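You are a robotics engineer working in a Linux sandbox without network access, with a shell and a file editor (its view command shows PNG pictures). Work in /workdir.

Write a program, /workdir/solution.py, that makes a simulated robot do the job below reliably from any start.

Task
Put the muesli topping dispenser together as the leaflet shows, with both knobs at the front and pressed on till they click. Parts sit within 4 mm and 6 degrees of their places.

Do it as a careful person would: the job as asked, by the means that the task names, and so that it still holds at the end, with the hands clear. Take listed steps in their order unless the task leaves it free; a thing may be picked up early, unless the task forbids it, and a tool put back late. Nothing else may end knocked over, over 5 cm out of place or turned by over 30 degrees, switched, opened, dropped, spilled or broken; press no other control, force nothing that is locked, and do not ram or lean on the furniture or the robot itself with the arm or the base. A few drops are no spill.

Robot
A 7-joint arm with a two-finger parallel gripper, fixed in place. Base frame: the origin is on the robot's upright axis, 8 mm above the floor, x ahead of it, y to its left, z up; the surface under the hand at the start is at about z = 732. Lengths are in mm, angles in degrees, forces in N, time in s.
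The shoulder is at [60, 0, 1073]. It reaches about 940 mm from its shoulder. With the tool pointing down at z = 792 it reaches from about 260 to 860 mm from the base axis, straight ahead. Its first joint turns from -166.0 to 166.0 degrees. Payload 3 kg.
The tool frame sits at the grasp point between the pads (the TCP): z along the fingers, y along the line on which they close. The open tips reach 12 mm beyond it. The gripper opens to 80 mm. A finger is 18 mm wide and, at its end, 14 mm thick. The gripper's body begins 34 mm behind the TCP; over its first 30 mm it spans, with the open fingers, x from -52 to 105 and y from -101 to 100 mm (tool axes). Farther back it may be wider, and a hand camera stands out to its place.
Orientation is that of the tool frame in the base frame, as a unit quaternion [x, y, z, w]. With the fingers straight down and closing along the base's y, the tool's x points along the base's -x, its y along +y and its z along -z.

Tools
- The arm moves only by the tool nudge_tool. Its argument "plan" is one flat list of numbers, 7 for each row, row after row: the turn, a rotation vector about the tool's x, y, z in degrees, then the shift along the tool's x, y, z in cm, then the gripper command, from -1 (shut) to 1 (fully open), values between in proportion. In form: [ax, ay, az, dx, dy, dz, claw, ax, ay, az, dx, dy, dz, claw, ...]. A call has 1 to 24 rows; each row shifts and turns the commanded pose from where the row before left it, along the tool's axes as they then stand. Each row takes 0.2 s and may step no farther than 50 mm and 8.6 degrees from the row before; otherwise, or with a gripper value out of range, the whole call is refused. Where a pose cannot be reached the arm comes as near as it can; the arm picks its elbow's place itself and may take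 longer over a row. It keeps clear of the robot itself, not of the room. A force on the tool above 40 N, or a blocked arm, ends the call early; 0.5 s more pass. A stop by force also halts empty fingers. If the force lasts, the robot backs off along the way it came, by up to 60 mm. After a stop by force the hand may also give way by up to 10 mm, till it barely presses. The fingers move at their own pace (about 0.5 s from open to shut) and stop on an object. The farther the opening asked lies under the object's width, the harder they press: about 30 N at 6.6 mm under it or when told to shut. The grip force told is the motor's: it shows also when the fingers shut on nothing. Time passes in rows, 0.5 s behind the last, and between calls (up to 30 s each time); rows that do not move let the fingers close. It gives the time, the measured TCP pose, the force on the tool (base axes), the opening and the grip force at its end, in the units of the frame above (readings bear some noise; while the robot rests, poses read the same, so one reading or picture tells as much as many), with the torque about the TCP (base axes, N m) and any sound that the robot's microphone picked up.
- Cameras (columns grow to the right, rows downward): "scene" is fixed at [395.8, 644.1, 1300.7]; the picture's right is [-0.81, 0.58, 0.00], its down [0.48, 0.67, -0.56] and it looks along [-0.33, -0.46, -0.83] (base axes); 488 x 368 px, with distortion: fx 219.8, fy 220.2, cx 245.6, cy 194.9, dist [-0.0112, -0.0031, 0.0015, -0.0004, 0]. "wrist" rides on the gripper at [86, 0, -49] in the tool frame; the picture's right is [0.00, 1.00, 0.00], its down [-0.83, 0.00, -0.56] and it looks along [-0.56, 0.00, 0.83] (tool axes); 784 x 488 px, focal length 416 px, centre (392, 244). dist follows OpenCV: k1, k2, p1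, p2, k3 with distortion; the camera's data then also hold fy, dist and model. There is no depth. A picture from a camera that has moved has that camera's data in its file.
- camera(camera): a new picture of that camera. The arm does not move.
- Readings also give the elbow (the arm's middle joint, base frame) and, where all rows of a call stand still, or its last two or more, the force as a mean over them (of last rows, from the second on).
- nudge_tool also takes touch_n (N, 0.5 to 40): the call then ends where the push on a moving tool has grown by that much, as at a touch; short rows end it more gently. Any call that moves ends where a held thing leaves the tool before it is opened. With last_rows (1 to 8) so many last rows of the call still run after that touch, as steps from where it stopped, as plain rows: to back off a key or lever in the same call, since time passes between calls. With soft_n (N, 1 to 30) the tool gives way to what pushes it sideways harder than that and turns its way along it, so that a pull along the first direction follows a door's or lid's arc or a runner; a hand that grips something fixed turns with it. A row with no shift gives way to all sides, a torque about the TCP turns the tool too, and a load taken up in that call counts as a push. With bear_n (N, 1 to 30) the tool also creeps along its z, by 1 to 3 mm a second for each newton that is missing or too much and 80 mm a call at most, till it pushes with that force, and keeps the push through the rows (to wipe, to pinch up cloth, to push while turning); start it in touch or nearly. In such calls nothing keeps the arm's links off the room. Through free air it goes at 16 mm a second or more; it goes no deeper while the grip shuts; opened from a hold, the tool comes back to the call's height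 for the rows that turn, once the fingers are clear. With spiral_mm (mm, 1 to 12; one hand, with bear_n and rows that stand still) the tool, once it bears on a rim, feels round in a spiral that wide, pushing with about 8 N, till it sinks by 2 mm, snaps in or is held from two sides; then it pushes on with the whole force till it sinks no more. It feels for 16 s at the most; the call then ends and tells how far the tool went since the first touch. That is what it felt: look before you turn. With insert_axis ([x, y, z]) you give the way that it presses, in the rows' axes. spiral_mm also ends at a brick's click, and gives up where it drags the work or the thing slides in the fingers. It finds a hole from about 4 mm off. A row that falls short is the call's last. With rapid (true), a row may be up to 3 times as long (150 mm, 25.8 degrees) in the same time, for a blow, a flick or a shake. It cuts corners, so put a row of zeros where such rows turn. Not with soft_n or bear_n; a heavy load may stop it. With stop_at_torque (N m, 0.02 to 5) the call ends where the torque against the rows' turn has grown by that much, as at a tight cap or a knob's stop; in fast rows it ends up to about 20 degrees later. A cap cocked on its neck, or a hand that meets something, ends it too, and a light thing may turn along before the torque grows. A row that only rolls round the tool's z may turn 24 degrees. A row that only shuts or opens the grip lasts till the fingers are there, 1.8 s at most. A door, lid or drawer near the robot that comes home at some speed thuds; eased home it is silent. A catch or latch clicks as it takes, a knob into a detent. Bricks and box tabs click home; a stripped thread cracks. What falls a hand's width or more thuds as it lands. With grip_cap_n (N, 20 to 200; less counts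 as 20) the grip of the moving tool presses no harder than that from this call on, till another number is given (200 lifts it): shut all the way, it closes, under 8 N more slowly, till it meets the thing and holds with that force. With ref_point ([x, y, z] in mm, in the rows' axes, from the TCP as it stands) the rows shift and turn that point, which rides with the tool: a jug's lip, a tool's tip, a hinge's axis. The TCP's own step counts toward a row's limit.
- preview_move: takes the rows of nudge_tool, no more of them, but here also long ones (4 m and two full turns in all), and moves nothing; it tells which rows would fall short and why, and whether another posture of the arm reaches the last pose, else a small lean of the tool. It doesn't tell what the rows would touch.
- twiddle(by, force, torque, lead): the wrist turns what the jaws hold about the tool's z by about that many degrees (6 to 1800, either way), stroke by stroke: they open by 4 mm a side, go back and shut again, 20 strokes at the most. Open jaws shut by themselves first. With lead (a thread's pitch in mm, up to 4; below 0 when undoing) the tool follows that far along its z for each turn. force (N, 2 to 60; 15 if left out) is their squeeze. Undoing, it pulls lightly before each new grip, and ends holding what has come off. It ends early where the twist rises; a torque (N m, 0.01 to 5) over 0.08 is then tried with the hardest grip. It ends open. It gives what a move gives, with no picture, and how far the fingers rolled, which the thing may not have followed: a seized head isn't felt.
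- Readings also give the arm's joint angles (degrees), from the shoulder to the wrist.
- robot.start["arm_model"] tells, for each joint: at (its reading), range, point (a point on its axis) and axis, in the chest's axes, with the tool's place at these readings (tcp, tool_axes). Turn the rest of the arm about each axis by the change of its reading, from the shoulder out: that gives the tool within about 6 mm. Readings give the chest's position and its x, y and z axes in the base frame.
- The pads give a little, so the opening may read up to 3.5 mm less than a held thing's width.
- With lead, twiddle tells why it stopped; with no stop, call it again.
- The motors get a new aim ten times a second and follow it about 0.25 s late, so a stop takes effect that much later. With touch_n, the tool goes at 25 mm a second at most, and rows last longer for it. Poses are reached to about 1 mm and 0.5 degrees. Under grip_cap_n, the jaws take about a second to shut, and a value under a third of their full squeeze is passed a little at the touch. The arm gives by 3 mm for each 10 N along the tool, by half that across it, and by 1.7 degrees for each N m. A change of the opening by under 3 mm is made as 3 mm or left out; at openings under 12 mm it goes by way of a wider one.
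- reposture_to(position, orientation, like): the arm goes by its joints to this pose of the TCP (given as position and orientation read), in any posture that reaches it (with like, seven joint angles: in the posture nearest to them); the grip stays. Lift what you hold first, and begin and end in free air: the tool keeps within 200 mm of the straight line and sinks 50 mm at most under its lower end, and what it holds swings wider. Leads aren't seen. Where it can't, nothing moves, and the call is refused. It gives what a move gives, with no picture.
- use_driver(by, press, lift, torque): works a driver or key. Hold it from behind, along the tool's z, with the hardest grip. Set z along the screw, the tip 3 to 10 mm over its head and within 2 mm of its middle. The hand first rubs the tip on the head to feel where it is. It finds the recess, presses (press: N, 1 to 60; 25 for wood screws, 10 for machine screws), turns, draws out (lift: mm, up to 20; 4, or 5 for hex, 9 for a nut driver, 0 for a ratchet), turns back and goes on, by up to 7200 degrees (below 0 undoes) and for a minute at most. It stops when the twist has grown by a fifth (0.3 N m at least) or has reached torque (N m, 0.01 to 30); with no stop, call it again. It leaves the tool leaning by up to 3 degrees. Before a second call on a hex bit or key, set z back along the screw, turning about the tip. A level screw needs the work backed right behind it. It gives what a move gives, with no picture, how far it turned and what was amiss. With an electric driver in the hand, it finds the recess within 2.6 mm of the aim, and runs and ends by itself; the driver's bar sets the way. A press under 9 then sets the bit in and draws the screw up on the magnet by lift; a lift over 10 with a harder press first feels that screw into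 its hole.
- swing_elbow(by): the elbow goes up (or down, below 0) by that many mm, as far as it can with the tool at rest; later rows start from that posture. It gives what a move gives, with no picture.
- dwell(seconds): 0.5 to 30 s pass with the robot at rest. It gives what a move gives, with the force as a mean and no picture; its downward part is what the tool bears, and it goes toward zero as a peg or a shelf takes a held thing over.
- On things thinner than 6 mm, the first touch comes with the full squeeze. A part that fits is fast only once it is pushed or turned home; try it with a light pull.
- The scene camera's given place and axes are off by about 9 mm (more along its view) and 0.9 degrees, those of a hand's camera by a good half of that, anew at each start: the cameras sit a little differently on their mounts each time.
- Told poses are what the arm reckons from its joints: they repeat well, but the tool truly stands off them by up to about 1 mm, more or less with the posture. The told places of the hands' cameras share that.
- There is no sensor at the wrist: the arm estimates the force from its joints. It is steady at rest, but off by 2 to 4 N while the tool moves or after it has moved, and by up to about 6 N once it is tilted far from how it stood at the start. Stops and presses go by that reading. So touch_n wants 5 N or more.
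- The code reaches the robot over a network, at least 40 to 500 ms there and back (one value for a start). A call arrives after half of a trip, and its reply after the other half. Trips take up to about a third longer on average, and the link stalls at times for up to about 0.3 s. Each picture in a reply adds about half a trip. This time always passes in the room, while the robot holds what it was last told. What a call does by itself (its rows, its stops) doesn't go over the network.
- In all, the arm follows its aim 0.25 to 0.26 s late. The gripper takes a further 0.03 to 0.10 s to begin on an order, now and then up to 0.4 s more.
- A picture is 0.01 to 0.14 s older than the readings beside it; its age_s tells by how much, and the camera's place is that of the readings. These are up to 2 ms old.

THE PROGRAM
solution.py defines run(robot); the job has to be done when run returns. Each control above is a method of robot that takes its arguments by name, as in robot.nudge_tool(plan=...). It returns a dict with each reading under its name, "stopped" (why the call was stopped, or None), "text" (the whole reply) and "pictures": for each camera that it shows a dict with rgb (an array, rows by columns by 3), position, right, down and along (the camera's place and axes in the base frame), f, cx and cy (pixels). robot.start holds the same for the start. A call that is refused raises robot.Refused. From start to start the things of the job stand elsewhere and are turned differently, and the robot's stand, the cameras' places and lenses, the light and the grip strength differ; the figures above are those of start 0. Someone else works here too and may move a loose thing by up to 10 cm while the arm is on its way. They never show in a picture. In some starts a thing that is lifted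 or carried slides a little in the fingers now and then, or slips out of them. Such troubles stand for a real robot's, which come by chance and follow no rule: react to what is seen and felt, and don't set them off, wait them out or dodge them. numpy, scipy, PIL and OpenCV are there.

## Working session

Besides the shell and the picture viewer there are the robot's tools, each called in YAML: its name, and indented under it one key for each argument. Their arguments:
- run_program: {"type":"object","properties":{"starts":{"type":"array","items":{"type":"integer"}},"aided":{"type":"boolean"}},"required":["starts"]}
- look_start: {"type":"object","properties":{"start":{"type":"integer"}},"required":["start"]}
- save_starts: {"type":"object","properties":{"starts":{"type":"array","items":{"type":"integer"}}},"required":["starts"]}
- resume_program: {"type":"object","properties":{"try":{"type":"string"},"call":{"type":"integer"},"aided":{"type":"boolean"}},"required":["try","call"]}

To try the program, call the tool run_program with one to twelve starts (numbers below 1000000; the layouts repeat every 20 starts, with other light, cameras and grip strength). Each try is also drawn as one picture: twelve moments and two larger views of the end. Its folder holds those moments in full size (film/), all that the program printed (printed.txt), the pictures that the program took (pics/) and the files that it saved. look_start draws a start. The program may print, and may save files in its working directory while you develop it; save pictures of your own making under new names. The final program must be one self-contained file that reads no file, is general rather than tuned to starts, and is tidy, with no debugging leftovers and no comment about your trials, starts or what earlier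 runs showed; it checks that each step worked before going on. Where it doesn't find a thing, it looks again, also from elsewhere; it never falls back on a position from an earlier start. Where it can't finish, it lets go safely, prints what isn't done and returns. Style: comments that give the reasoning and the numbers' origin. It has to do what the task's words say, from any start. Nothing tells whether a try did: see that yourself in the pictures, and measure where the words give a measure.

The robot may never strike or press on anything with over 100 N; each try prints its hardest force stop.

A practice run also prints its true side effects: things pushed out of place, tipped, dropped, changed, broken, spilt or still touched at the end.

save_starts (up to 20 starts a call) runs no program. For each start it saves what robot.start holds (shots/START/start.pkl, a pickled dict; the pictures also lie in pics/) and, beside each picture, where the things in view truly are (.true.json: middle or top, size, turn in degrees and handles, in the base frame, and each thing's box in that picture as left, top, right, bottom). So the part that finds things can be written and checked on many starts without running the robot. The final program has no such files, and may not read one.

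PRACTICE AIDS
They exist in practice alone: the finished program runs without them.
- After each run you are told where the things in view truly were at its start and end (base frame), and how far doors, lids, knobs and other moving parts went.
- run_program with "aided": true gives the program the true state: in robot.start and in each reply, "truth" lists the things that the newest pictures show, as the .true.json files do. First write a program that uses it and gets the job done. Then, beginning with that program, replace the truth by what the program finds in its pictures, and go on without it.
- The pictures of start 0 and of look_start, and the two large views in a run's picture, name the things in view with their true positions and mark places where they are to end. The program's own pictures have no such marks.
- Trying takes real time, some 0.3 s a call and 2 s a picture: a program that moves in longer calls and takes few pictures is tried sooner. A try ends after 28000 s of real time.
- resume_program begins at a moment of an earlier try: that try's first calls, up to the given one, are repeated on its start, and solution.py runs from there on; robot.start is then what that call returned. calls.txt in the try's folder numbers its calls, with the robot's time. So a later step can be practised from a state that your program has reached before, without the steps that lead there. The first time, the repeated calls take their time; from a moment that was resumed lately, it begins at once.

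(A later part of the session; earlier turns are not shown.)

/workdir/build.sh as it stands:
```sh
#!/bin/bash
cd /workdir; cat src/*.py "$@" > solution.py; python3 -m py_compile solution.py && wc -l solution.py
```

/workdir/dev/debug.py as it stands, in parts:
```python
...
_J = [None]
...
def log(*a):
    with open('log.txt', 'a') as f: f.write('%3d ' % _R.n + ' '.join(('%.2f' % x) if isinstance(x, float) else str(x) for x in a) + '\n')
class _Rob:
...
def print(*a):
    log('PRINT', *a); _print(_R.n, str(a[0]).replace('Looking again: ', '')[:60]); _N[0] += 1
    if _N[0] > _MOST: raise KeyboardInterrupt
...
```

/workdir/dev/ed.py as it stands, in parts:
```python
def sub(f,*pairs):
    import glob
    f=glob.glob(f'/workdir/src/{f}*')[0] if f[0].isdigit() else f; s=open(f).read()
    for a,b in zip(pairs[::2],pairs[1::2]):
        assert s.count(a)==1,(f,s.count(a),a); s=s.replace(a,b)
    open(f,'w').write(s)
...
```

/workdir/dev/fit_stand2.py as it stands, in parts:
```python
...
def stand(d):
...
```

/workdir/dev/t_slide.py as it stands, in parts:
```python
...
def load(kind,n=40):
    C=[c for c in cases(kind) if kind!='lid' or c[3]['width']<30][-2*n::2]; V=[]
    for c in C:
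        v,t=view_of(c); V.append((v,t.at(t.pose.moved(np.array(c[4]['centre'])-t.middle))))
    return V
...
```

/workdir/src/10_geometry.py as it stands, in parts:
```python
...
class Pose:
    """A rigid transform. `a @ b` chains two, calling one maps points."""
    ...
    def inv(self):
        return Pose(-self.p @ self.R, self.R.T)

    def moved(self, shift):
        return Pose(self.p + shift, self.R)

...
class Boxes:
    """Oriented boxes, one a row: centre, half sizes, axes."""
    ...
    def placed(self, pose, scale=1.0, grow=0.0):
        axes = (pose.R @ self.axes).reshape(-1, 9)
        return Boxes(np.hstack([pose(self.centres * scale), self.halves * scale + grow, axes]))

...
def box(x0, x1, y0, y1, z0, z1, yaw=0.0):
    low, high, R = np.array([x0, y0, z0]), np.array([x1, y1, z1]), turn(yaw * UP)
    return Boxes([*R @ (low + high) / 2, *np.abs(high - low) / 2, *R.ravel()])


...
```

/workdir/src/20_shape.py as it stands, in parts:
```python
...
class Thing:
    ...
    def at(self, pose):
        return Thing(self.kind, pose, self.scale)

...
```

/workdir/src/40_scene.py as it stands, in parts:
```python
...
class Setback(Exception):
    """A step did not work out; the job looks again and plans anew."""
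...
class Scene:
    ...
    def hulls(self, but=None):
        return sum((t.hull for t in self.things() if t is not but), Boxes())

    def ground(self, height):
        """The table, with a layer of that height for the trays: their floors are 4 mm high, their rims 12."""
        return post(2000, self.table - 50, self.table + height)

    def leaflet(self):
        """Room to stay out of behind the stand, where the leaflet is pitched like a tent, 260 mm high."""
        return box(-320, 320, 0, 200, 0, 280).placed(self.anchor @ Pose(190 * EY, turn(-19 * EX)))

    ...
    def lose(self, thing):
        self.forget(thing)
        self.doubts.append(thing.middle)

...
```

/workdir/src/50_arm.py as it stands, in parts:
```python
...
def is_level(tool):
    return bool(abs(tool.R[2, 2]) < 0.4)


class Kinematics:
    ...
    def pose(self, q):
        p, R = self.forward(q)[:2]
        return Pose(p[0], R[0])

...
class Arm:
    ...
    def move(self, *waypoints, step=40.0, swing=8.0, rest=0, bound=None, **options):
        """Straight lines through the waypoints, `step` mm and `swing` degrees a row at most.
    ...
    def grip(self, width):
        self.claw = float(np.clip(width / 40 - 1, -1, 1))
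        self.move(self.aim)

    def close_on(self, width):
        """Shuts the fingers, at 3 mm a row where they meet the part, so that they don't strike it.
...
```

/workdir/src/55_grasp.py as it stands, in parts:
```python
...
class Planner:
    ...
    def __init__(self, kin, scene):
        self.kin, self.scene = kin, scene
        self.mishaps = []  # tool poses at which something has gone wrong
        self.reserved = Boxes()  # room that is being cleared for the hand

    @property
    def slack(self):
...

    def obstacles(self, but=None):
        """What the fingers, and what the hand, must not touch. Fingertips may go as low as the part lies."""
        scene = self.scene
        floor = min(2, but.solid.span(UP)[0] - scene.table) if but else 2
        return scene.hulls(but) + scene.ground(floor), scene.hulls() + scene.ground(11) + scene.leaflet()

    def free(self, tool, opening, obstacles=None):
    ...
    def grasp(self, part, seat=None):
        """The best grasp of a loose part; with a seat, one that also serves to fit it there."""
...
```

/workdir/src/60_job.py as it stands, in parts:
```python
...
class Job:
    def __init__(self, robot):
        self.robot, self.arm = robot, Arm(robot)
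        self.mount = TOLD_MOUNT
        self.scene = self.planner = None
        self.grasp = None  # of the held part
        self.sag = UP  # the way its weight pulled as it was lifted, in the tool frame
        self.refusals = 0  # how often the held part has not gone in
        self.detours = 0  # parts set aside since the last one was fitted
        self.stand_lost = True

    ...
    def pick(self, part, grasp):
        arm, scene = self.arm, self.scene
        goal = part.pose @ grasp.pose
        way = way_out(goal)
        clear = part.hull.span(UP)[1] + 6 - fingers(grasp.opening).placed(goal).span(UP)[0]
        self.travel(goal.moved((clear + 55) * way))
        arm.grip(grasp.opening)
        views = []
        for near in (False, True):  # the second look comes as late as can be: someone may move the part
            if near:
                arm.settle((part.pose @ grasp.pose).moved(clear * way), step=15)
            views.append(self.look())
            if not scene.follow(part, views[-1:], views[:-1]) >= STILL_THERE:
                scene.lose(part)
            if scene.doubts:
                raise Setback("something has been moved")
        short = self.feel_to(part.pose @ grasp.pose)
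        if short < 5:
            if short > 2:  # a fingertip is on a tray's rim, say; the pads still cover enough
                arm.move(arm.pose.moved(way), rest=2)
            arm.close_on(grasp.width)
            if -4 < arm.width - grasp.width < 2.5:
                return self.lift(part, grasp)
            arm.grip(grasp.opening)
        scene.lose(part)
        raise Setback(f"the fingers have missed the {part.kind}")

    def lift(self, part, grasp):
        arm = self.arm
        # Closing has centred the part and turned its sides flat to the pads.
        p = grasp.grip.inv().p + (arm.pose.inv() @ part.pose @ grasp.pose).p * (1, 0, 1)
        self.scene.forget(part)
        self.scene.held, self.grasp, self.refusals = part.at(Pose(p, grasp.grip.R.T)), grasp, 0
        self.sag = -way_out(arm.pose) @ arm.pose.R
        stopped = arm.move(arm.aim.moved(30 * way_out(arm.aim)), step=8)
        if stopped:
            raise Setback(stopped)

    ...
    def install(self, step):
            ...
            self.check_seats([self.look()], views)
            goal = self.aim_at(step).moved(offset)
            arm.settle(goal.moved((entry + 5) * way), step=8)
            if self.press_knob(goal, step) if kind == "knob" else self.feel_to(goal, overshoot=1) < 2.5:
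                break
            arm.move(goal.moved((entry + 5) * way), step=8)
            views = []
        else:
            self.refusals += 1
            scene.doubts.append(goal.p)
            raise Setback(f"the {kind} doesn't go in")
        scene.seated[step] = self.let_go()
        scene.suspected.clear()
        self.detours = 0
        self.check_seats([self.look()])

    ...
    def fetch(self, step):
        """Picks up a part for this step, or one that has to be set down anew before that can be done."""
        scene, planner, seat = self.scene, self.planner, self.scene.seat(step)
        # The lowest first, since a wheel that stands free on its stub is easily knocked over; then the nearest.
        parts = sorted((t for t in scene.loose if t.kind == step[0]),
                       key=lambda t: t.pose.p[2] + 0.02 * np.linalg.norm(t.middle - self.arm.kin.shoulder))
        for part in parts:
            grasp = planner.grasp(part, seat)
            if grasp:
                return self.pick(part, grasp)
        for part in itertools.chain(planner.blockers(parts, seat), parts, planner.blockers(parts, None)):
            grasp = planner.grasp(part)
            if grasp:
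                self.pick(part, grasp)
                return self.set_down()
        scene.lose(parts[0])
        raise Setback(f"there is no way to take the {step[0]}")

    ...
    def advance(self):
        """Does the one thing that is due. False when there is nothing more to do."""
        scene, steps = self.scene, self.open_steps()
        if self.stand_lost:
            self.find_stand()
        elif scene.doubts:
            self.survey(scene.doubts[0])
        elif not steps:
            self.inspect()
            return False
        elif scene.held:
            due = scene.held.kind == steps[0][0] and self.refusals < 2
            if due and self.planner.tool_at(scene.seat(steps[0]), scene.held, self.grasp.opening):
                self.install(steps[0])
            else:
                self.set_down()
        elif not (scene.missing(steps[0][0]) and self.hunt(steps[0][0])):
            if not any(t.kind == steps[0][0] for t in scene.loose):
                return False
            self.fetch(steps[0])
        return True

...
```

View /tmp/a.png

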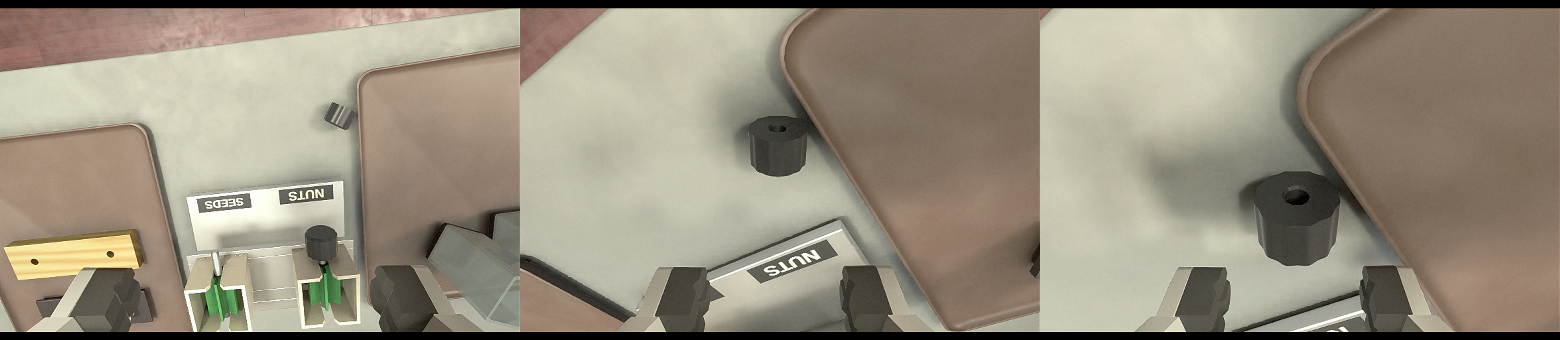

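```bash
cd /workdir && python3 - <<'E'
import json,glob
for s in range(20):
    fs=glob.glob(f'shots/{s}/pics/*scene*.true.json')
    if not fs: continue
    T=json.load(open(fs[0]))
    T=T if isinstance(T,list) else T.get('things',T)
    if s==0: print([t['name'] for t in T]); print([t for t in T if 'md' in t['name'] or 'tray' in t['name']])
    print(s,[(t['name'],t.get('size'),t.get('turn')) for t in T if 'md' in t['name'] or 'tray' in t['name'] or 'stand' in t['name']])
E
cat dev/g2.py dev/lay.py dev/drop.py
```

```text
['cream chute', 'green paddle wheel', 'clear hopper', 'hopper lid', 'cream chute', 'green paddle wheel', 'clear hopper', 'hopper lid', 'black knob', 'black knob', 'dispenser stand']
[]
0 [('dispenser stand', [192.0, 135.0, 75.0], None)]
1 [('chute tray', [283.0, 316.0, 12.0], None), ('dispenser stand', [210.0, 147.0, 82.0], None)]
2 []
3 [('chute tray', [291.0, 312.0, 12.0], None), ('dispenser stand', [187.0, 131.0, 73.0], None)]
4 [('wheel tray', [289.0, 340.0, 12.0], None)]
5 [('dispenser stand', [195.0, 136.0, 76.0], None), ('wheel tray', [284.0, 352.0, 11.0], None)]
6 [('chute tray', [253.0, 338.0, 13.0], None)]
7 [('chute tray', [260.0, 359.0, 12.0], None)]
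8 [('dispenser stand', [208.0, 145.0, 81.0], None)]
9 [('chute tray', [282.0, 362.0, 13.0], None)]
10 []
11 []
12 [('dispenser stand', [213.0, 149.0, 83.0], None)]
13 []
14 []
15 [('chute tray', [277.0, 344.0, 11.0], None)]
16 []
17 [('dispenser stand', [210.0, 147.0, 82.0], None), ('chute tray', [271.0, 322.0, 12.0], None)]
18 [('chute tray', [278.0, 330.0, 11.0], None)]
19 [('chute tray', [253.0, 319.0, 12.0], None)]
import sys,json,glob,time
from PIL import Image
for f in ('10_geometry','20_shape','30_vision'): exec(compile(open(f'/workdir/src/{f}.py').read(),f'/workdir/src/{f}.py','exec'))
np.set_printoptions(suppress=True,precision=2,linewidth=200)
RUNS=[21,23,26,30,33,34,35,4]
KIND={'dispenser stand':'stand','cream chute':'chute','green paddle wheel':'wheel','black knob':'knob','clear hopper':'hopper','hopper lid':'lid','wheel rest':'rest'}
def loadpic(f):
    d=json.load(open(f[:-4]+'.json')); d['rgb']=np.array(Image.open(f).convert('RGB')); return d
def mkview(f,width=80,err=Pose()):
    p=loadpic(f); told=Pose(p['position'],Rotation.from_matrix(np.array([p['right'],p['down'],p['along']]).T).as_matrix())
    v=View(p,told@TOLD_MOUNT.inv(),TOLD_MOUNT@err,fingers(width)); v.rgb=p['rgb']; v.file=f; return v
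def loadrun(n,cal=True):
    d=json.load(open(f'/workdir/dev/calb{n}.json')); err=Pose([d['c0'],d['c1'],d['c2']],turn([d['c3'],d['c4'],d['c5']])) if cal else Pose()
    m=json.load(open(f'/workdir/runs/015_start{n}/meta.json')); fs=sorted(glob.glob(f'/workdir/runs/015_start{n}/pics/*_wrist.png'))
    m=[dict(tag='start',width=80,truth=m[0]['truth'])]+m; out=[]
    for f,x in zip(fs,m):
        v=mkview(f,x['width'],err); v.tag=x['tag']; v.truth=x['truth']; out.append(v)
    return out,Thing('stand',Pose((d['x'],d['y'],d['z']+.5)).rolled(d['yaw']),d['s']),err
def draw(items,out,cols=3,size=(520,390),crop=True):
    """items: (view, things, others)"""
    M=Image.new('RGB',(size[0]*cols,size[1]*((len(items)+cols-1)//cols)))
    for i,(v,things,others) in enumerate(items):
        U=[np.zeros((0,2))];W=[np.zeros(0)]
        for t in things:
            w=v.visible(t,sum([o.solid for o in things if o is not t],others))
            if w.any():
                uv,_,off,st=v.edges_near(t,w,4); U.append(uv); W.append((st*np.exp(-.5*(off/1.3)**2)).max(1))
        uv=np.vstack(U); w=np.concatenate(W)
        lo,hi=(uv.min(0)-25,uv.max(0)+25) if crop and len(uv) else (np.zeros(2),v.size); k=min(np.array(size)/(hi-lo)); c=(lo+hi)/2
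        T=np.array([[k,0,size[0]/2-k*c[0]],[0,k,size[1]/2-k*c[1]]]); im=cv2.warpAffine((255*(v.rgb/255.)**.7).astype(np.uint8),T,size,flags=cv2.INTER_CUBIC)
        for p,ww in zip(uv@T[:,:2].T+T[:,2],w): cv2.circle(im,tuple(np.round(p).astype(int).tolist()),1,(0,90,255) if ww>.4 else (255,0,0),-1)
        M.paste(Image.fromarray(im),(i%cols*size[0],i//cols*size[1]))
    M.save(out)
def logged(run,ns=None):
    """views of a harness run by call number: {n: (view, things, meta)}"""
    run=glob.glob(f'/workdir/runs/{run}')[0]; m=json.load(open(run+'/meta.json')); fs=sorted(glob.glob(run+'/pics/*_wrist.png'),key=lambda f:int(f.split('/')[-1].split('_')[0]))[1:]; out={}
    assert len(fs)>=len(m),(len(fs),len(m))
    for f,x in zip(fs,m):
        if 'mount' in x and (ns is None or x['n'] in ns):
            p=loadpic(f); v=View(p,Pose(x['p'],x['R']),Pose(*x['mount']),fingers(x['width'])); v.rgb=p['rgb']; v.file=f
            out[x['n']]=(v,[Thing(k,Pose(p,R),s) for k,p,R,s in x.get('things',[])],x)
    return out
exec(open('/workdir/dev/g2.py').read())
for f in ('40_scene','50_arm','55_grasp'): exec(compile(open(f'/workdir/src/{f}.py').read(),f'/workdir/src/{f}.py','exec'))
import pickle
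def truths(n):
    T=[]
    for f in sorted(glob.glob(f'/workdir/shots/{n}/pics/*.true.json')):
        for t in json.load(open(f))['things']:
            if 'centre' in t and not any(t['centre']==u['centre'] for u in T): T.append(t)
    return T
def layout(n):
    T=truths(n); s=[t for t in T if 'dispenser stand' in t['name']][0]['size'][0]/200
    th=[Thing(KIND[t['name']],Pose((*t['centre'][:2],t['foot_top_z'][0])).rolled(t['yaw']),s) for t in T if t['name'] in KIND]
    st=[t for t in th if t.kind=='stand'][0]; kin=Kinematics(pickle.load(open(f'/workdir/shots/{n}/start.pkl','rb')))
    if st.pose.R[:,1]@(st.pose.p-kin.shoulder)<0: st.pose=st.pose.rolled(180)
    sc=Scene(st); sc.loose=[t for t in th if t.kind!='stand']
    return sc,kin,T
def run_scene(r,i=-1):
    m=json.load(open(f'/workdir/runs/{r}/meta.json')); m=[x for x in m if 'things' in x][i]
    th=[Thing(k,Pose(p,R),s) for k,p,R,s in m['things']]; sc=Scene(th[0]); sc.loose=th[1:]
    return sc,Kinematics(pickle.load(open(f'/workdir/shots/{int(r[9:])%20}/start.pkl','rb')))


def _run(robot):
    job = Job(robot); job.find_stand(); sc, arm, P = job.scene, job.arm, job.planner; S = sc.stand.pose
    rng = np.random.default_rng(int(abs(robot.start['position'][0]) * 10))
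    spots = {'lid': [(-60, -150), (330, 70)], 'knob': [(230, -130), (330, -130)], 'chute': [(-330, -100), (-240, -100)], 'hopper': [(-320, 40)], 'wheel': [(50, -150)]}
    for kind in ('hopper', 'chute', 'lid', 'wheel', 'knob'):
        for x, y in spots[kind]:
            try:
                for t in [t for t in sc.loose if t.kind == kind]:
                    g = P.grasp(t)
                    if g: break
                else: continue
                sc.doubts = []; job.pick(t, g)
                p = S((x, y, 140)); R = turn((arm.kin.bearing(p) - 90) * UP) @ FINGERS_DOWN
                job.travel(Pose(p + 60 * UP, R))
                arm.move(Pose(p + 60 * UP, R @ turn(rng.uniform(75, 85) * EY)), step=30); arm.move(arm.aim.moved(-rng.uniform(40, 80) * UP), rest=2)
                sc.held = None; arm.grip(80); arm.move(arm.aim.moved(100 * UP), Pose(p + 120 * UP, R))
            except Setback as e: log(e); sc.held = None; arm.grip(80); arm.move(arm.aim.moved(100 * UP))
    sc.loose = []; log('VIEWS')
    for c in ((-290, -30, 30), (0, -130, 30), (290, -30, 30)):
        c = S(c); F = Pose(c).rolled(arm.kin.bearing(c))
        for e in ((-180, -110, 320), (-180, 110, 320), (-100, 0, 320), (-60, -160, 230), (-60, 160, 230), (-130, 0, 230)):
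            job.look_from(F(e), c)
```

```bash
cd /workdir && cat dev/mc.py; cat dev/brief.sh; cat dev/ed.py
```

```text
"""Offline: drop parts in my own box models and see whether the planner can recover."""
import sys; A=sys.argv[1:]; sys.argv=['x']
exec(open('/workdir/dev/t_park.py').read()); exec(compile(open('/workdir/src/60_job.py').read(),'/workdir/src/60_job.py','exec'))
import mujoco
from collections import Counter
np.set_printoptions(precision=0)
def geoms(B,extra=''):
    return ''.join('<geom type="box" pos="%f %f %f" size="%f %f %f" quat="%f %f %f %f" %s/>'%(*c/1e3,*h/1e3,*np.roll(Rotation.from_matrix(a).as_quat(),1),extra) for c,h,a in zip(B.centres,B.halves,B.axes))
def cyl(r,z0,z1,s): return '<geom type="cylinder" size="%f" fromto="0 0 %f 0 0 %f"/>'%(r*s/1e3,z0*s/1e3,z1*s/1e3)
def body(t):
    s=t.scale; G=lambda B:geoms(B.placed(Pose(),s))
    if t.kind=='wheel': return cyl(4,0,80,s)+G(sum((box(-17.2,17.2,-1.35,1.35,10,54,y) for y in (0,60,120)),Boxes()))
    if t.kind=='knob': return G(sum((box(-15,15,-4.02,4.02,0,22,y) for y in range(0,180,30)),Boxes()))
    if t.kind=='lid': return cyl(9.1,11,29,s)+G(post(28,8,11)+post(23,0,8))
    if t.kind=='hopper': return G(sum((box(25,28,-27,27,9,114,y)+box(20,23,-23,23,0,9,y) for y in range(0,360,90)),Boxes()))
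    if t.kind=='rest': return G(box(-85,85,-26,26,0,6)+box(-85,85,5,26,0,16)+box(-85,85,-26,-5,0,16)+box(-47,47,-26,26,0,16)+box(57,85,-26,26,0,16)+box(-85,-57,-26,26,0,16))
    return G(t.shape.solid)
def pq(P): return 'pos="%f %f %f" quat="%f %f %f %f"'%(*P.p/1e3,*np.roll(Rotation.from_matrix(P.R).as_quat(),1))
def drop(sc,part,v=(0,0,0),w=(0,0,0)):
    I=sc.stand.pose.inv(); B=box(-900,900,-215,500,-30,0)+box(-200,200,0,5,0,270).placed(Pose(195*EY,turn(-19*EX)))
    for c in sc.trays:
        T=box(-135,135,-165,165,0,4)+box(-135,-130,-165,165,0,12)+box(130,135,-165,165,0,12)+box(-135,135,-165,-160,0,12)+box(-135,135,160,165,0,12)
        B+=T.placed(Pose(I(c)*(1,1,0)))
    x='<mujoco><option timestep="0.001"/><default><geom solref="0.005 1" friction="0.6 0.005 0.0001"/></default><worldbody>'+geoms(B)+''.join('<body %s>%s</body>'%(pq(I@t.pose),body(t)) for t in sc.things())
    m=mujoco.MjModel.from_xml_string(x+'<body %s><freejoint/>%s</body></worldbody></mujoco>'%(pq(I@part.pose),body(part))); d=mujoco.MjData(m); d.qvel[:]=[*I.R@np.array(v)/1e3,*w]
    mujoco.mj_step(m,d,2500)
    return part.at(sc.stand.pose@Pose(d.qpos[:3]*1e3,Rotation.from_quat(np.roll(d.qpos[3:],-1)).as_matrix()))
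class FakeArm: pass
Scene.lose=lambda s,t: None
class Fake(Job):
    def __init__(s,sc,kin):
        s.scene=sc; s.planner=Planner(kin,sc); s.arm=FakeArm(); s.arm.kin=kin; s.story=[]; s.refusals=0; s.stand_lost=False; s.downs=0; s.detours=0; s.rng=np.random.default_rng(1)
    def loc(s,t): return '%s%s t%.0f'%(t.kind,s.scene.stand.pose.inv()(t.middle),angle_between(t.pose.R[:,2],UP))
    def pick(s,part,g):
        s.tool=part.pose@g.pose; s.scene.forget(part); s.scene.held=part.at(Pose(s.rng.normal(0,.4,3),turn(s.rng.normal(0,.4,3)))@g.grip.inv()); s.grasp=g
    def set_down(s):
        T=s.planner.parking(s.scene.held,s.grasp.opening)
        if T is None: raise Setback('no room')
        p=drop(s.scene,s.scene.held.at((T@s.scene.held.pose).moved(4.5*UP))); s.scene.held=None; s.scene.add(p); s.story.append('park '+s.loc(p)); s.downs+=1
        if s.downs>10: raise Setback('endless')
    def install(s,step):
        s.scene.seated[step]=s.scene.held.at(s.scene.seat(step)); s.scene.held=None
    def inspect(s): pass
    def hunt(s,k): return False
RS=['018_start4','021_start10','021_start8','021_start33','027_start1','027_start0','027_start3','027_start5','022_start2','022_start34']
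def trial(i,kinds=None):
    rng=np.random.default_rng(i); sc,kin=scene_of(RS[i%len(RS)]); J=Fake(sc,kin); steps=[s for s in STEPS if not kinds or s[0] in kinds]; step=steps[rng.integers(len(steps))]
    while not(J.open_steps()[0]==step and sc.held and sc.held.kind==step[0]): J.advance()
    T0=J.tool; T1=J.aim_at(step); level=is_level(T1); u=rng.random(); top=max(T0.p[2]+80,T1.p[2]+ENTRY[step[0]]+43 if not level else 0)
    if u<.5: where='lift'; T=T0.moved(rng.uniform(20,top-T0.p[2])*UP); v=60*UP
    else:
        end=J.planner.perch() if level else Pose((*T1.p[:2],top),T1.R); a=Pose((*T0.p[:2],top),T0.R); f=rng.random(); where='carry'
        if level and u>.7: where='level'; a=J.planner.gate()[0]; end=T1.moved((ENTRY[step[0]]+14)*(UP if step[0]=='wheel' else -T1.R[:,2]))
        T=Pose(a.p+f*(end.p-a.p),a.R@turn(f*rotvec_of(a.R.T@end.R))); v=125*unit(end.p-a.p)
    part=drop(sc,sc.held.at(T@sc.held.pose),v,rng.normal(0,2.5,3)); sc.held=None; J.story=[]; J.downs=0; first=J.loc(part)
    if part.middle[2]<sc.table-5: return step[0],where,'floor',first,J
    sc.add(part)
    try:
        while J.advance(): pass
        return step[0],where,'ok' if not J.open_steps() else 'stuck',first,J
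    except Setback as e: return step[0],where,str(e)[:15],first,J
def why(J):
    sc,P=J.scene,J.planner; step=J.open_steps()[0]
    for part in [t for t in sc.loose if t.kind==step[0]]:
        C=Counter()
        for g in grasps_of(part,SKEWS):
            T=part.pose@g.pose; F=fingers(g.opening).placed(T); H=HAND.placed(T)
            C['fground' if F.clearance(sc.ground(min(2,part.solid.span(UP)[0]-sc.table)))<1.5 else 'hground' if H.clearance(sc.ground(11))<3 else 'hself' if H.clearance(part.hull)<3 else 'finger' if F.clearance(sc.hulls(part))<1.5 else 'hand' if H.clearance(sc.hulls())<3 else 'leaflet' if H.clearance(sc.leaflet())<3 else 'way' if not P.free(T,g.opening,P.obstacles(part)) else 'ik' if P.kin.elbow_up(T) is None else 'forearm' if not P.reachable(T) else 'ok']+=1
        print(J.loc(part),dict(C))
if A and A[0]=='why':
    ims=[]
    for i in A[1:]:
        r=trial(int(i.split(':')[0]),i.split(':')[1:]); print(i,end=' '); why(r[4]); sc=r[4].scene; im=np.full((230,480,3),255,np.uint8); cv2.putText(im,i,(3,14),0,.5,(0,0,0))
        for t in sc.things():
            B=t.hull.placed(sc.stand.pose.inv())
            for c,h,a in zip(B.centres,B.halves,B.axes):
                P=(c+(np.array(list(itertools.product((-1,1),repeat=3)))*h)@a.T)[:,:2]*(.55,-.55)+(240,115)
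                cv2.polylines(im,[cv2.convexHull(P.astype(np.int32))],True,(255,0,0) if t in sc.loose and t.kind==r[0] else (0,0,0))
        ims.append(im)
    ims+=[0*im]*(-len(ims)%3); Image.fromarray(np.vstack([np.hstack(ims[k:k+3]) for k in range(0,len(ims),3)])).save('/tmp/a.png')
if A and A[0].isdigit():
    C=Counter(); D=Counter()
    for i in range(int(A[0]),int(A[1])):
        t0=time.time(); k,where,res,first,J=trial(i,A[2:]); C[k,res]+=1; D[J.downs]+=1
        if res!='ok' or J.downs>3: print(i,RS[i%len(RS)][9:],where,first,'=>',res,J.downs,'; '.join(J.story[:3]).replace('  ',' '),'%.0fs'%(time.time()-t0),flush=True)
    print(sorted(C.items()),sorted(D.items()))
#!/bin/bash
# brief.sh RUN [from to]
for d in /workdir/runs/$1; do echo "== $(basename $d)"; grep -E "feel|INSTALL|PRINT|LOSE|PICK|SETD|found|HEARD|SURVEY|STOP|REFUSED|Error|missing" $d/log.txt | grep -v "REACH n: row 1 \[\|missing {}" | awk -v a=${2:-45} -v b=${3:-9999} '$1>=a && $1<=b' | cut -c1-110 | awk '/feel/{printf " [%s]", $4; next} /INSTALL/{printf " I%s", $1; next} /HEARD/{printf " %s", $3; next} /STOP.*as much as/{printf " touch"; next} /PICK/{split($3,k,"@"); match($0,/cost [0-9.]+/); printf " | %s %s%s", $1, k[1], substr($0,RSTART+4,RLENGTH-4); next} {printf "\n%s", $0}'; echo; done
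def sub(f,*pairs):
    import glob
    f=glob.glob(f'/workdir/src/{f}*')[0] if f[0].isdigit() else f; s=open(f).read()
    for a,b in zip(pairs[::2],pairs[1::2]):
        assert s.count(a)==1,(f,s.count(a),a); s=s.replace(a,b)
    open(f,'w').write(s)
def method(f,name,new):
    """replace the def `name` (up to the next def/class/comment at the same or lower indent)"""
    import glob,re
    f=glob.glob(f'/workdir/src/{f}*')[0]; L=open(f).read().split('\n')
    I=[i for i,l in enumerate(L) if re.match(rf'\s*def {name}\(',l)]; assert len(I)==1,(name,I); i=I[0]; ind=len(L[i])-len(L[i].lstrip()); j=i+1
    while j<len(L) and (not L[j].strip() or len(L[j])-len(L[j].lstrip())>ind): j+=1
    while not L[j-1].strip(): j-=1
    new=new.strip('\n').split('\n') if new.strip() else []
    open(f,'w').write('\n'.join(L[:i]+new+L[j+(0 if new else 1):]))
```

```bash
cd /workdir && python3 - <<'E'
import sys; sys.path.insert(0,'/workdir/dev')
from ed import *
sub('60','''        if short < 5:
            if short > 2:  # a fingertip is on a tray's rim, say; the pads still cover enough
                arm.move(arm.pose.moved(way), rest=2)
            arm.close_on(grasp.width)
            if -4 < arm.width - grasp.width < 2.5:
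                return self.lift(part, grasp)
            arm.grip(grasp.opening)
        scene.lose(part)
''','''        if short > 5:
            self.planner.note_bump(arm.pose, grasp.opening)
        if short < 10:  # a fingertip may be on a tray's rim; the tips, 12 mm past the TCP, still reach the part
            if short > 2:
                arm.move(arm.pose.moved(0.5 * way), rest=2)
            arm.close_on(grasp.width)
            if -4 < arm.width - grasp.width < 2.5:
                self.chances = 0 if short > 5 else 2  # a shallow grip only serves to set the part down elsewhere
                return self.lift(part, grasp)
            arm.grip(grasp.opening)
        arm.move(arm.aim.moved(clear * way), step=15)
        scene.lose(part)
''',
'''        self.scene.held, self.grasp, self.refusals = part.at(Pose(p, grasp.grip.R.T)), grasp, 0
''','''        self.scene.held, self.grasp = part.at(Pose(p, grasp.grip.R.T)), grasp
''',
'''        self.refusals = 0  # how often the held part has not gone in
''','''        self.chances = 0  # how many more tries at fitting it this grip is worth
''',
'''            self.refusals += 1
''','''            self.chances -= 1
''','self.refusals < 2','self.chances > 0',
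'''        scene.lose(parts[0])
        raise Setback(f"there is no way''','''        planner.bumps = Boxes()
        scene.lose(parts[0])
        raise Setback(f"there is no way''')
sub('55','''        self.reserved = Boxes()  # room that is being cleared for the hand
''','''        self.reserved = Boxes()  # room that is being cleared for the hand
        self.bumps = Boxes()  # where fingertips have come down on something that the scene doesn't hold
''','''    def obstacles(self, but=None):''','''    def note_bump(self, tool, opening):
        """It isn't felt which of the two fingers has touched, so the room under both counts as taken."""
        for side in (-1, 1):
            self.bumps += box(-9, 9, side * opening / 2, side * (opening / 2 + 14), 12, 22).placed(tool)

    def obstacles(self, but=None):''',
'''        return scene.hulls(but) + scene.ground(floor), scene.hulls() + scene.ground(11) + scene.leaflet()
''','''        return scene.hulls(but) + scene.ground(floor) + self.bumps, scene.hulls() + scene.ground(11) + scene.leaflet()
''')
sub('/workdir/dev/mc.py','s.refusals=0','s.chances=2')
E
cat > dev/chaos.py <<'E'


# ---- forced drops: the jaws open in mid-carry, and the reply is made to read like a slip
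_CH = dict(rng=None, plan=None, rows=0, done=0)
_get = _Rob.__getattr__
def _chaos_get(self, k):
    f = _get(self, k)
    if k != 'nudge_tool': return f
    def g(**kw):
        J = _J[0]; h = J.scene and J.scene.held; c = _CH
        if c['rng'] is None:
            c['rng'] = np.random.default_rng(int(np.asarray(self.r.start['pictures']['wrist']['rgb']).sum()) + _SEED); c['plan'] = [_KINDS[i] for i in c['rng'].permutation(len(_KINDS))[:_DROPS]]; c['at'] = None
        rows = np.reshape(kw['plan'], (-1, 7))
        tag = h and (h.kind + ('L' if is_level(J.arm.pose) and h.kind + 'L' in c['plan'] else ''))
        if not h: c['at'] = None
        if h and tag in c['plan'] and 'touch_n' not in kw and getattr(J, 'pressing', None) is None:
            if c['at'] is None: c['at'] = c['rng'].uniform(20, 300 if tag[-1] == 'L' else 200 if tag in ('knob', 'wheel') else 420)
            way = np.cumsum(np.linalg.norm(rows[:, 3:6], axis=1) * 10)
            if way[-1] > c['at']:
                i = int(np.argmax(way > c['at'])); rows = rows[:i + 2].copy(); wide = min(1, (J.arm.width + 12) / 40 - 1); rows[i:, 6] = wide
                rows = np.vstack([rows, [[0] * 6 + [wide]] * 3]); c['plan'].remove(tag); c['at'] = None
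                f(plan=rows.ravel().tolist()); o = f(plan=[0] * 6 + [-1]); o['stopped'] = 'forced drop'; log('STOP FORCED', tag, J.scene.stand.pose.inv()(o['position']))
                return o
            c['at'] -= way[-1]
        return f(**kw)
    return g
_Rob.__getattr__ = _chaos_get
_MOST = 14
E
cat > /tmp/c.py <<'E'
_KINDS, _DROPS, _SEED = ['knobL'], 1, 0
E
./build.sh dev/debug.py
```

```text
1887 solution.py
```

run_program:
  starts: [15,17,18,19,2]
  aided: true

```text
start 15: the program ran to its end; ended at 577 s after 386 calls; force stops 0; side effects: none; picture: runs/038_start15/film.png
truly, at the start (base frame, mm): cream chute middle [391.0, 541.0, 786.0], turned 30.0 degrees; green paddle wheel middle [758.0, 118.0, 797.0], turned -57.0 degrees; clear hopper middle [486.0, 593.0, 808.0], turned -55.0 degrees; hopper lid middle [840.0, 170.0, 764.0], turned -57.0 degrees; cream chute middle [476.0, 457.0, 786.0], turned 44.0 degrees; green paddle wheel middle [816.0, 28.0, 797.0], turned -57.0 degrees; clear hopper middle [542.0, 538.0, 808.0], turned 100.0 degrees; hopper lid middle [897.0, 80.0, 764.0], turned -57.0 degrees; black knob middle [676.0, 65.0, 760.0], turned 123.0 degrees; black knob middle [733.0, -25.0, 760.0], turned 123.0 degrees; chute tray middle [469.0, 509.0, 751.0], turned -55.0 degrees
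truly, at the end (base frame, mm): cream chute middle [676.0, 262.0, 840.0], turned -57.0 degrees; green paddle wheel middle [610.0, 348.0, 848.0], turned 122.0 degrees; clear hopper middle [619.0, 353.0, 927.0], turned -58.0 degrees; hopper lid middle [620.0, 352.0, 993.0], turned 32.0 degrees; cream chute middle [618.0, 353.0, 840.0], turned -58.0 degrees; green paddle wheel middle [670.0, 257.0, 848.0], turned 123.0 degrees; clear hopper middle [677.0, 262.0, 927.0], turned 33.0 degrees; hopper lid middle [678.0, 262.0, 993.0], turned -58.0 degrees; black knob middle [577.0, 327.0, 848.0], turned -58.0 degrees; black knob middle [637.0, 236.0, 848.0], turned -57.0 degrees; dispenser stand middle [642.0, 305.0, 785.0], turned -57.0 degrees; chute tray middle [469.0, 509.0, 751.0], turned -55.0 degrees
386 The dispenser is assembled and both knobs have clicked.

start 17: the program ran to its end; ended at 610 s after 399 calls; force stops 0; side effects: none; picture: runs/038_start17/film.png
truly, at the start (base frame, mm): cream chute middle [212.0, 545.0, 786.0], turned -51.0 degrees; green paddle wheel middle [631.0, 88.0, 797.0], turned -51.0 degrees; clear hopper middle [302.0, 606.0, 808.0], turned -87.0 degrees; hopper lid middle [703.0, 143.0, 764.0], turned -51.0 degrees; cream chute middle [277.0, 496.0, 786.0], turned -33.0 degrees; green paddle wheel middle [699.0, 2.0, 797.0], turned -51.0 degrees; clear hopper middle [365.0, 532.0, 808.0], turned -133.0 degrees; hopper lid middle [769.0, 62.0, 764.0], turned -51.0 degrees; black knob middle [561.0, 28.0, 760.0], turned 129.0 degrees; black knob middle [627.0, -53.0, 760.0], turned 129.0 degrees; dispenser stand middle [490.0, 300.0, 785.0], turned -53.0 degrees; chute tray middle [293.0, 537.0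, 750.0], turned -51.0 degrees
truly, at the end (base frame, mm): cream chute middle [462.0, 348.0, 841.0], turned -53.0 degrees; green paddle wheel middle [454.0, 343.0, 850.0], turned 127.0 degrees; clear hopper middle [462.0, 349.0, 930.0], turned -144.0 degrees; hopper lid middle [461.0, 349.0, 997.0], turned 37.0 degrees; cream chute middle [529.0, 260.0, 841.0], turned -53.0 degrees; green paddle wheel middle [523.0, 254.0, 850.0], turned 127.0 degrees; clear hopper middle [529.0, 260.0, 930.0], turned 127.0 degrees; hopper lid middle [529.0, 261.0, 997.0], turned -53.0 degrees; black knob middle [422.0, 319.0, 850.0], turned -53.0 degrees; black knob middle [491.0, 231.0, 850.0], turned -53.0 degrees; dispenser stand middle [491.0, 301.0, 785.0], turned -53.0 degrees
399 The dispenser is assembled and both knobs have clicked.

start 18: the program ran to its end; ended at 655 s after 434 calls; force stops 0; side effects: none; picture: runs/038_start18/film.png
truly, at the start (base frame, mm): cream chute middle [0.0, 573.0, 787.0], turned -35.0 degrees; green paddle wheel middle [513.0, 314.0, 796.0], turned -38.0 degrees; clear hopper middle [71.0, 642.0, 806.0], turned 45.0 degrees; hopper lid middle [567.0, 391.0, 767.0], turned -38.0 degrees; cream chute middle [97.0, 506.0, 787.0], turned -35.0 degrees; green paddle wheel middle [589.0, 254.0, 796.0], turned -38.0 degrees; clear hopper middle [134.0, 592.0, 806.0], turned 157.0 degrees; hopper lid middle [651.0, 324.0, 767.0], turned -38.0 degrees; black knob middle [451.0, 243.0, 763.0], turned 142.0 degrees; black knob middle [535.0, 177.0, 763.0], turned 142.0 degrees; chute tray middle [83.0, 588.0, 755.0], turned -35.0 degrees
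truly, at the end (base frame, mm): cream chute middle [295.0, 473.0, 835.0], turned -36.0 degrees; green paddle wheel middle [290.0, 466.0, 843.0], turned 144.0 degrees; clear hopper middle [294.0, 473.0, 914.0], turned 53.0 degrees; hopper lid middle [294.0, 474.0, 974.0], turned -37.0 degrees; cream chute middle [375.0, 418.0, 835.0], turned -35.0 degrees; green paddle wheel middle [370.0, 411.0, 843.0], turned 145.0 degrees; clear hopper middle [375.0, 418.0, 914.0], turned 55.0 degrees; hopper lid middle [374.0, 419.0, 974.0], turned -35.0 degrees; black knob middle [270.0, 438.0, 843.0], turned -36.0 degrees; black knob middle [350.0, 383.0, 843.0], turned -35.0 degrees; dispenser stand middle [332.0, 441.0, 786.0], turned -35.0 degrees; chute tray middle [83.0, 588.0, 755.0], turned -35.0 degrees
383 stopped in row 7: the held thing left the tool; the commande
384 the lid has slipped out.
434 The dispenser is assembled and both knobs have clicked.

start 19: the program ran to its end; ended at 669 s after 390 calls; force stops 0; side effects: none; picture: runs/038_start19/film.png
truly, at the start (base frame, mm): cream chute middle [258.0, 547.0, 783.0], turned -95.0 degrees; green paddle wheel middle [590.0, 110.0, 794.0], turned -57.0 degrees; clear hopper middle [316.0, 627.0, 805.0], turned 74.0 degrees; hopper lid middle [669.0, 155.0, 761.0], turned -57.0 degrees; cream chute middle [319.0, 465.0, 783.0], turned -51.0 degrees; green paddle wheel middle [649.0, 19.0, 794.0], turned -57.0 degrees; clear hopper middle [431.0, 525.0, 805.0], turned 50.0 degrees; hopper lid middle [722.0, 73.0, 761.0], turned -57.0 degrees; black knob middle [517.0, 56.0, 757.0], turned 123.0 degrees; black knob middle [570.0, -26.0, 757.0], turned 123.0 degrees; chute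 tray middle [330.0, 543.0, 748.0], turned -51.0 degrees
truly, at the end (base frame, mm): cream chute middle [479.0, 358.0, 837.0], turned -60.0 degrees; green paddle wheel middle [471.0, 353.0, 845.0], turned 120.0 degrees; clear hopper middle [479.0, 358.0, 924.0], turned 31.0 degrees; hopper lid middle [479.0, 358.0, 990.0], turned 31.0 degrees; cream chute middle [533.0, 265.0, 837.0], turned -59.0 degrees; green paddle wheel middle [525.0, 260.0, 845.0], turned 120.0 degrees; clear hopper middle [533.0, 266.0, 924.0], turned 31.0 degrees; hopper lid middle [534.0, 267.0, 990.0], turned -59.0 degrees; black knob middle [438.0, 333.0, 845.0], turned -60.0 degrees; black knob middle [492.0, 241.0, 845.0], turned -60.0 degrees; dispenser stand middle [501.0, 309.0, 782.0], turned -59.0 degrees; chute tray middle [330.0, 543.0, 748.0], turned -51.0 degrees
390 The dispenser is assembled and both knobs have clicked.

start 2: the program ran to its end; ended at 436 s after 237 calls; force stops 1, the hardest at 49 N; side effects: none; picture: runs/038_start2/film.png
truly, at the start (base frame, mm): cream chute middle [77.0, 725.0, 785.0], turned -86.0 degrees; green paddle wheel middle [623.0, 379.0, 796.0], turned -45.0 degrees; clear hopper middle [159.0, 775.0, 806.0], turned -56.0 degrees; hopper lid middle [686.0, 446.0, 765.0], turned -45.0 degrees; cream chute middle [187.0, 660.0, 785.0], turned 157.0 degrees; green paddle wheel middle [696.0, 307.0, 796.0], turned -45.0 degrees; clear hopper middle [248.0, 737.0, 806.0], turned -33.0 degrees; hopper lid middle [763.0, 371.0, 765.0], turned -45.0 degrees; black knob middle [557.0, 315.0, 761.0], turned 135.0 degrees; black knob middle [633.0, 240.0, 761.0], turned 135.0 degrees
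truly, at the end (base frame, mm): 
81 stopped in row 13: the held thing left the tool; the command
82 the chute has slipped out.
116 stopped in row 10: the force on the tool passed its limit at
125 something is not where it was.
185 the fingers have missed the chute.
211 the fingers have missed the chute.
237 the fingers have missed the chute.
CUT
```

```bash
cd /workdir && dev/brief.sh '038_start2'; awk '$1>=96 && $1<=190' runs/038_start2/log.txt | grep -v "follow True \(hopper\|stand\)" | cut -c1-170
```

```text
== 038_start2
 [-0.85] I53 [-0.51] | 67 chute 0.0 [0.65] I80
 81 STOP nudge_tool stopped in row 13: the held thing left the tool; the commanded pose is now the measured on
 81 PRINT Looking again: stopped in row 13: the held thing left the tool; the commanded pose is now the measur
 82 PRINT Looking again: the chute has slipped out.
 83 SURVEY [-212.8   14.5  195.3]
 96   found loose chute@[-259.   -26.4   31. ] t90 y-16 0.75/495 err [ 0.6 -0.5  0.2] | 96 chute 6.0 [0.10] I107
116 STOP nudge_tool stopped in row 10: the force on the tool passed its limit at 49 N (the readings are from a
116 PRINT Looking again: stopped in row 10: the force on the tool passed its limit at 49 N (the readings are f I117
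125 PRINT Looking again: something is not where it was.
126 SURVEY [51.1  4.9 90.4]
145 LOSE chute@[51.1  4.9 90.4] t0 y-35 err [   6.4    9.4 -184. ]
145   found loose chute@[-107.6  132.7   35.3] t180 y-92 0.76/218 err [ 0.1  0.4 -0.1] I145 [-0.02] | 166 chute 13.4 [0.23]
185 LOSE chute@[-107.3  132.2   35.4] t180 y-93 err [ 0.3 -0.1  0.2]
185 PRINT Looking again: the fingers have missed the chute.
186 SURVEY [-107.3  132.2   35.4]
199   found loose chute@[-107.9  131.8   35.8] t180 y88 0.83/423 err [-0.1 -0.7  1.1] | 199 chute 13.3 [0.04]
211 LOSE chute@[-107.8  132.3   35.2] t180 y88 err [ 0.2 -0.3  0.4]
211 PRINT Looking again: the fingers have missed the chute.
212 SURVEY [-107.8  132.3   35.2]
225   found loose chute@[-107.8  132.4   35.2] t180 y88 0.81/423 err  | 225 chute 13.3 [0.42]
237 LOSE chute@[-107.6  132.6   35.5] t180 y87 err 
237 PRINT Looking again: the fingers have missed the chute.
 96     follow False chute@[-51.1   4.9  90.4] t0 y-35 0.09/520 moved 0.0 err [-82.8  58.5   0.6]
 96   found loose chute@[-259.   -26.4   31. ] t90 y-16 0.75/495 err [ 0.6 -0.5  0.2]
 96   missing {} bare 466
 96 PICK chute@[-259.   -26.4   31. ] t90 y-16 cost 6.0 [ 0.   0.  64.9] tilt 0 wy -5
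101     follow True chute@[-259.   -26.5   31.3] t90 y-16 0.86/167 moved 0.3 err [ 0.6 -0.7  0.5]
104     follow True chute@[-258.9  -26.6   31.4] t90 y-16 0.86/169 moved 0.2 err [ 0.6 -0.8  0.6]
105   feel short 0.10 [ 0.3 -0.2  0.1] F [-1.6 -0.1  2. ]
106   forearm 73 planned 72 [ 2.2  0.1 -2.3 -0.2  2.8  0.1 -1.8]
107 INSTALL ('chute', -1)
115   reposture [-43.1  57.3  72.4 126.1 140.2  35.6 -25.8]
116 STOP nudge_tool stopped in row 10: the force on the tool passed its limit at 49 N (the readings are from after the stop); the commanded pose is now the measured one [
116 PRINT Looking again: stopped in row 10: the force on the tool passed its limit at 49 N (the readings are from after the stop); the commanded pose is now the measured 
117 INSTALL ('chute', -1)
121     held chute [ 8.8 -0.1 -2.3] [0.2 2.1 0. ] 0.85/82 w 55.00 err [ 0.1 -1.   0.6]
123 STOP REACH n: row 1 [-10.9  81.3  68.4 125.2 163.8  61.  -65.5] [374.  583.9 892.2]
125     held chute [ 8.8 -0.1 -2.3] [0.1 2.1 0. ] 0.86/82 w 55.00 err [-0.1 -0.7 -0.4]
125     follow False chute@[51.1  4.9 90.4] t0 y-35 0.05/49 moved 0.0 err [ 83.6 -59.6 -35.4]
125 PRINT Looking again: something is not where it was.
126 SURVEY [51.1  4.9 90.4]
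133   reposture [ 32.8  21.2   1.8 105.8  -1.1  53.  -19.5]
137     held chute [ 8.8 -0.1 -1.6] [0.1 1.4 0.1] 0.76/82 w 55.00 err [ 0.7  0.  -0.1]
141     held chute [ 8.8 -0.  -1.6] [0.1 1.3 0.3] 0.83/82 w 55.00 err [ 0.2 -0.4 -0.1]
145     held chute [ 8.9 -0.1 -1.8] [-0.1  1.5  0.1] 0.82/82 w 55.00 err [ 0.1 -0.2  0. ]
145     follow False chute@[51.1  4.9 90.4] t0 y-35 0.08/435 moved 0.0 err [   6.4    9.4 -184. ]
145 LOSE chute@[51.1  4.9 90.4] t0 y-35 err [   6.4    9.4 -184. ]
145     follow False chute@[51.1  4.9 90.4] t0 y-35 0.08/435 moved 0.0 err [   6.4    9.4 -184. ]
145     follow False chute@[-51.1   4.9  90.4] t0 y-35 0.09/425 moved 0.0 err [ -27.9 -136.4   55. ]
145   found loose chute@[-107.6  132.7   35.3] t180 y-92 0.76/218 err [ 0.1  0.4 -0.1]
145   missing {} bare 466
145 INSTALL ('chute', 1)
152   reposture [-43.   57.   72.1 126.4 140.6  36.4 -25.8]
156     held chute [ 8.7 -0.1 -2.1] [0.1 1.9 0.1] 0.90/82 w 55.00 err [-0.8 -0.4  0.2]
159     held chute [ 8.7 -0.  -2.2] [0.2 2.  0.1] 0.89/82 w 55.00 err [-0.7 -0.   0.3]
161   feel short -0.02 [ 0.5  0.2 -0. ] F [-0.2 -0.6  2.8]
161   level [-12.8  68.2  59.2 122.7 157.3  56.3 -45.6] margin 7 alpha 44 clr 36
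166     follow True chute@[51.7  5.7 90.1] t0 y-36 0.87/160 moved 1.0 err [ 0.3 -0.4  0. ]
166 PICK chute@[-107.8  132.5   35.1] t180 y-92 cost 13.4 [0.  0.  7.9] tilt 10 wy 23
173   reposture [ 33.4  21.2   1.1 105.8  -0.6  53.2 -19.8]
178     follow True chute@[-107.5  132.2   35.3] t180 y-93 0.90/107 moved 0.5 err [0.2 0.  0.2]
181     follow True chute@[-107.3  132.2   35.4] t180 y-93 0.80/106 moved 0.2 err [ 0.3 -0.1  0.2]
182   feel short 0.23 [-0.2 -0.5  0.2] F [-0.2  0.6  0.4]
185 LOSE chute@[-107.3  132.2   35.4] t180 y-93 err [ 0.3 -0.1  0.2]
185 PRINT Looking again: the fingers have missed the chute.
186 SURVEY [-107.3  132.2   35.4]
```

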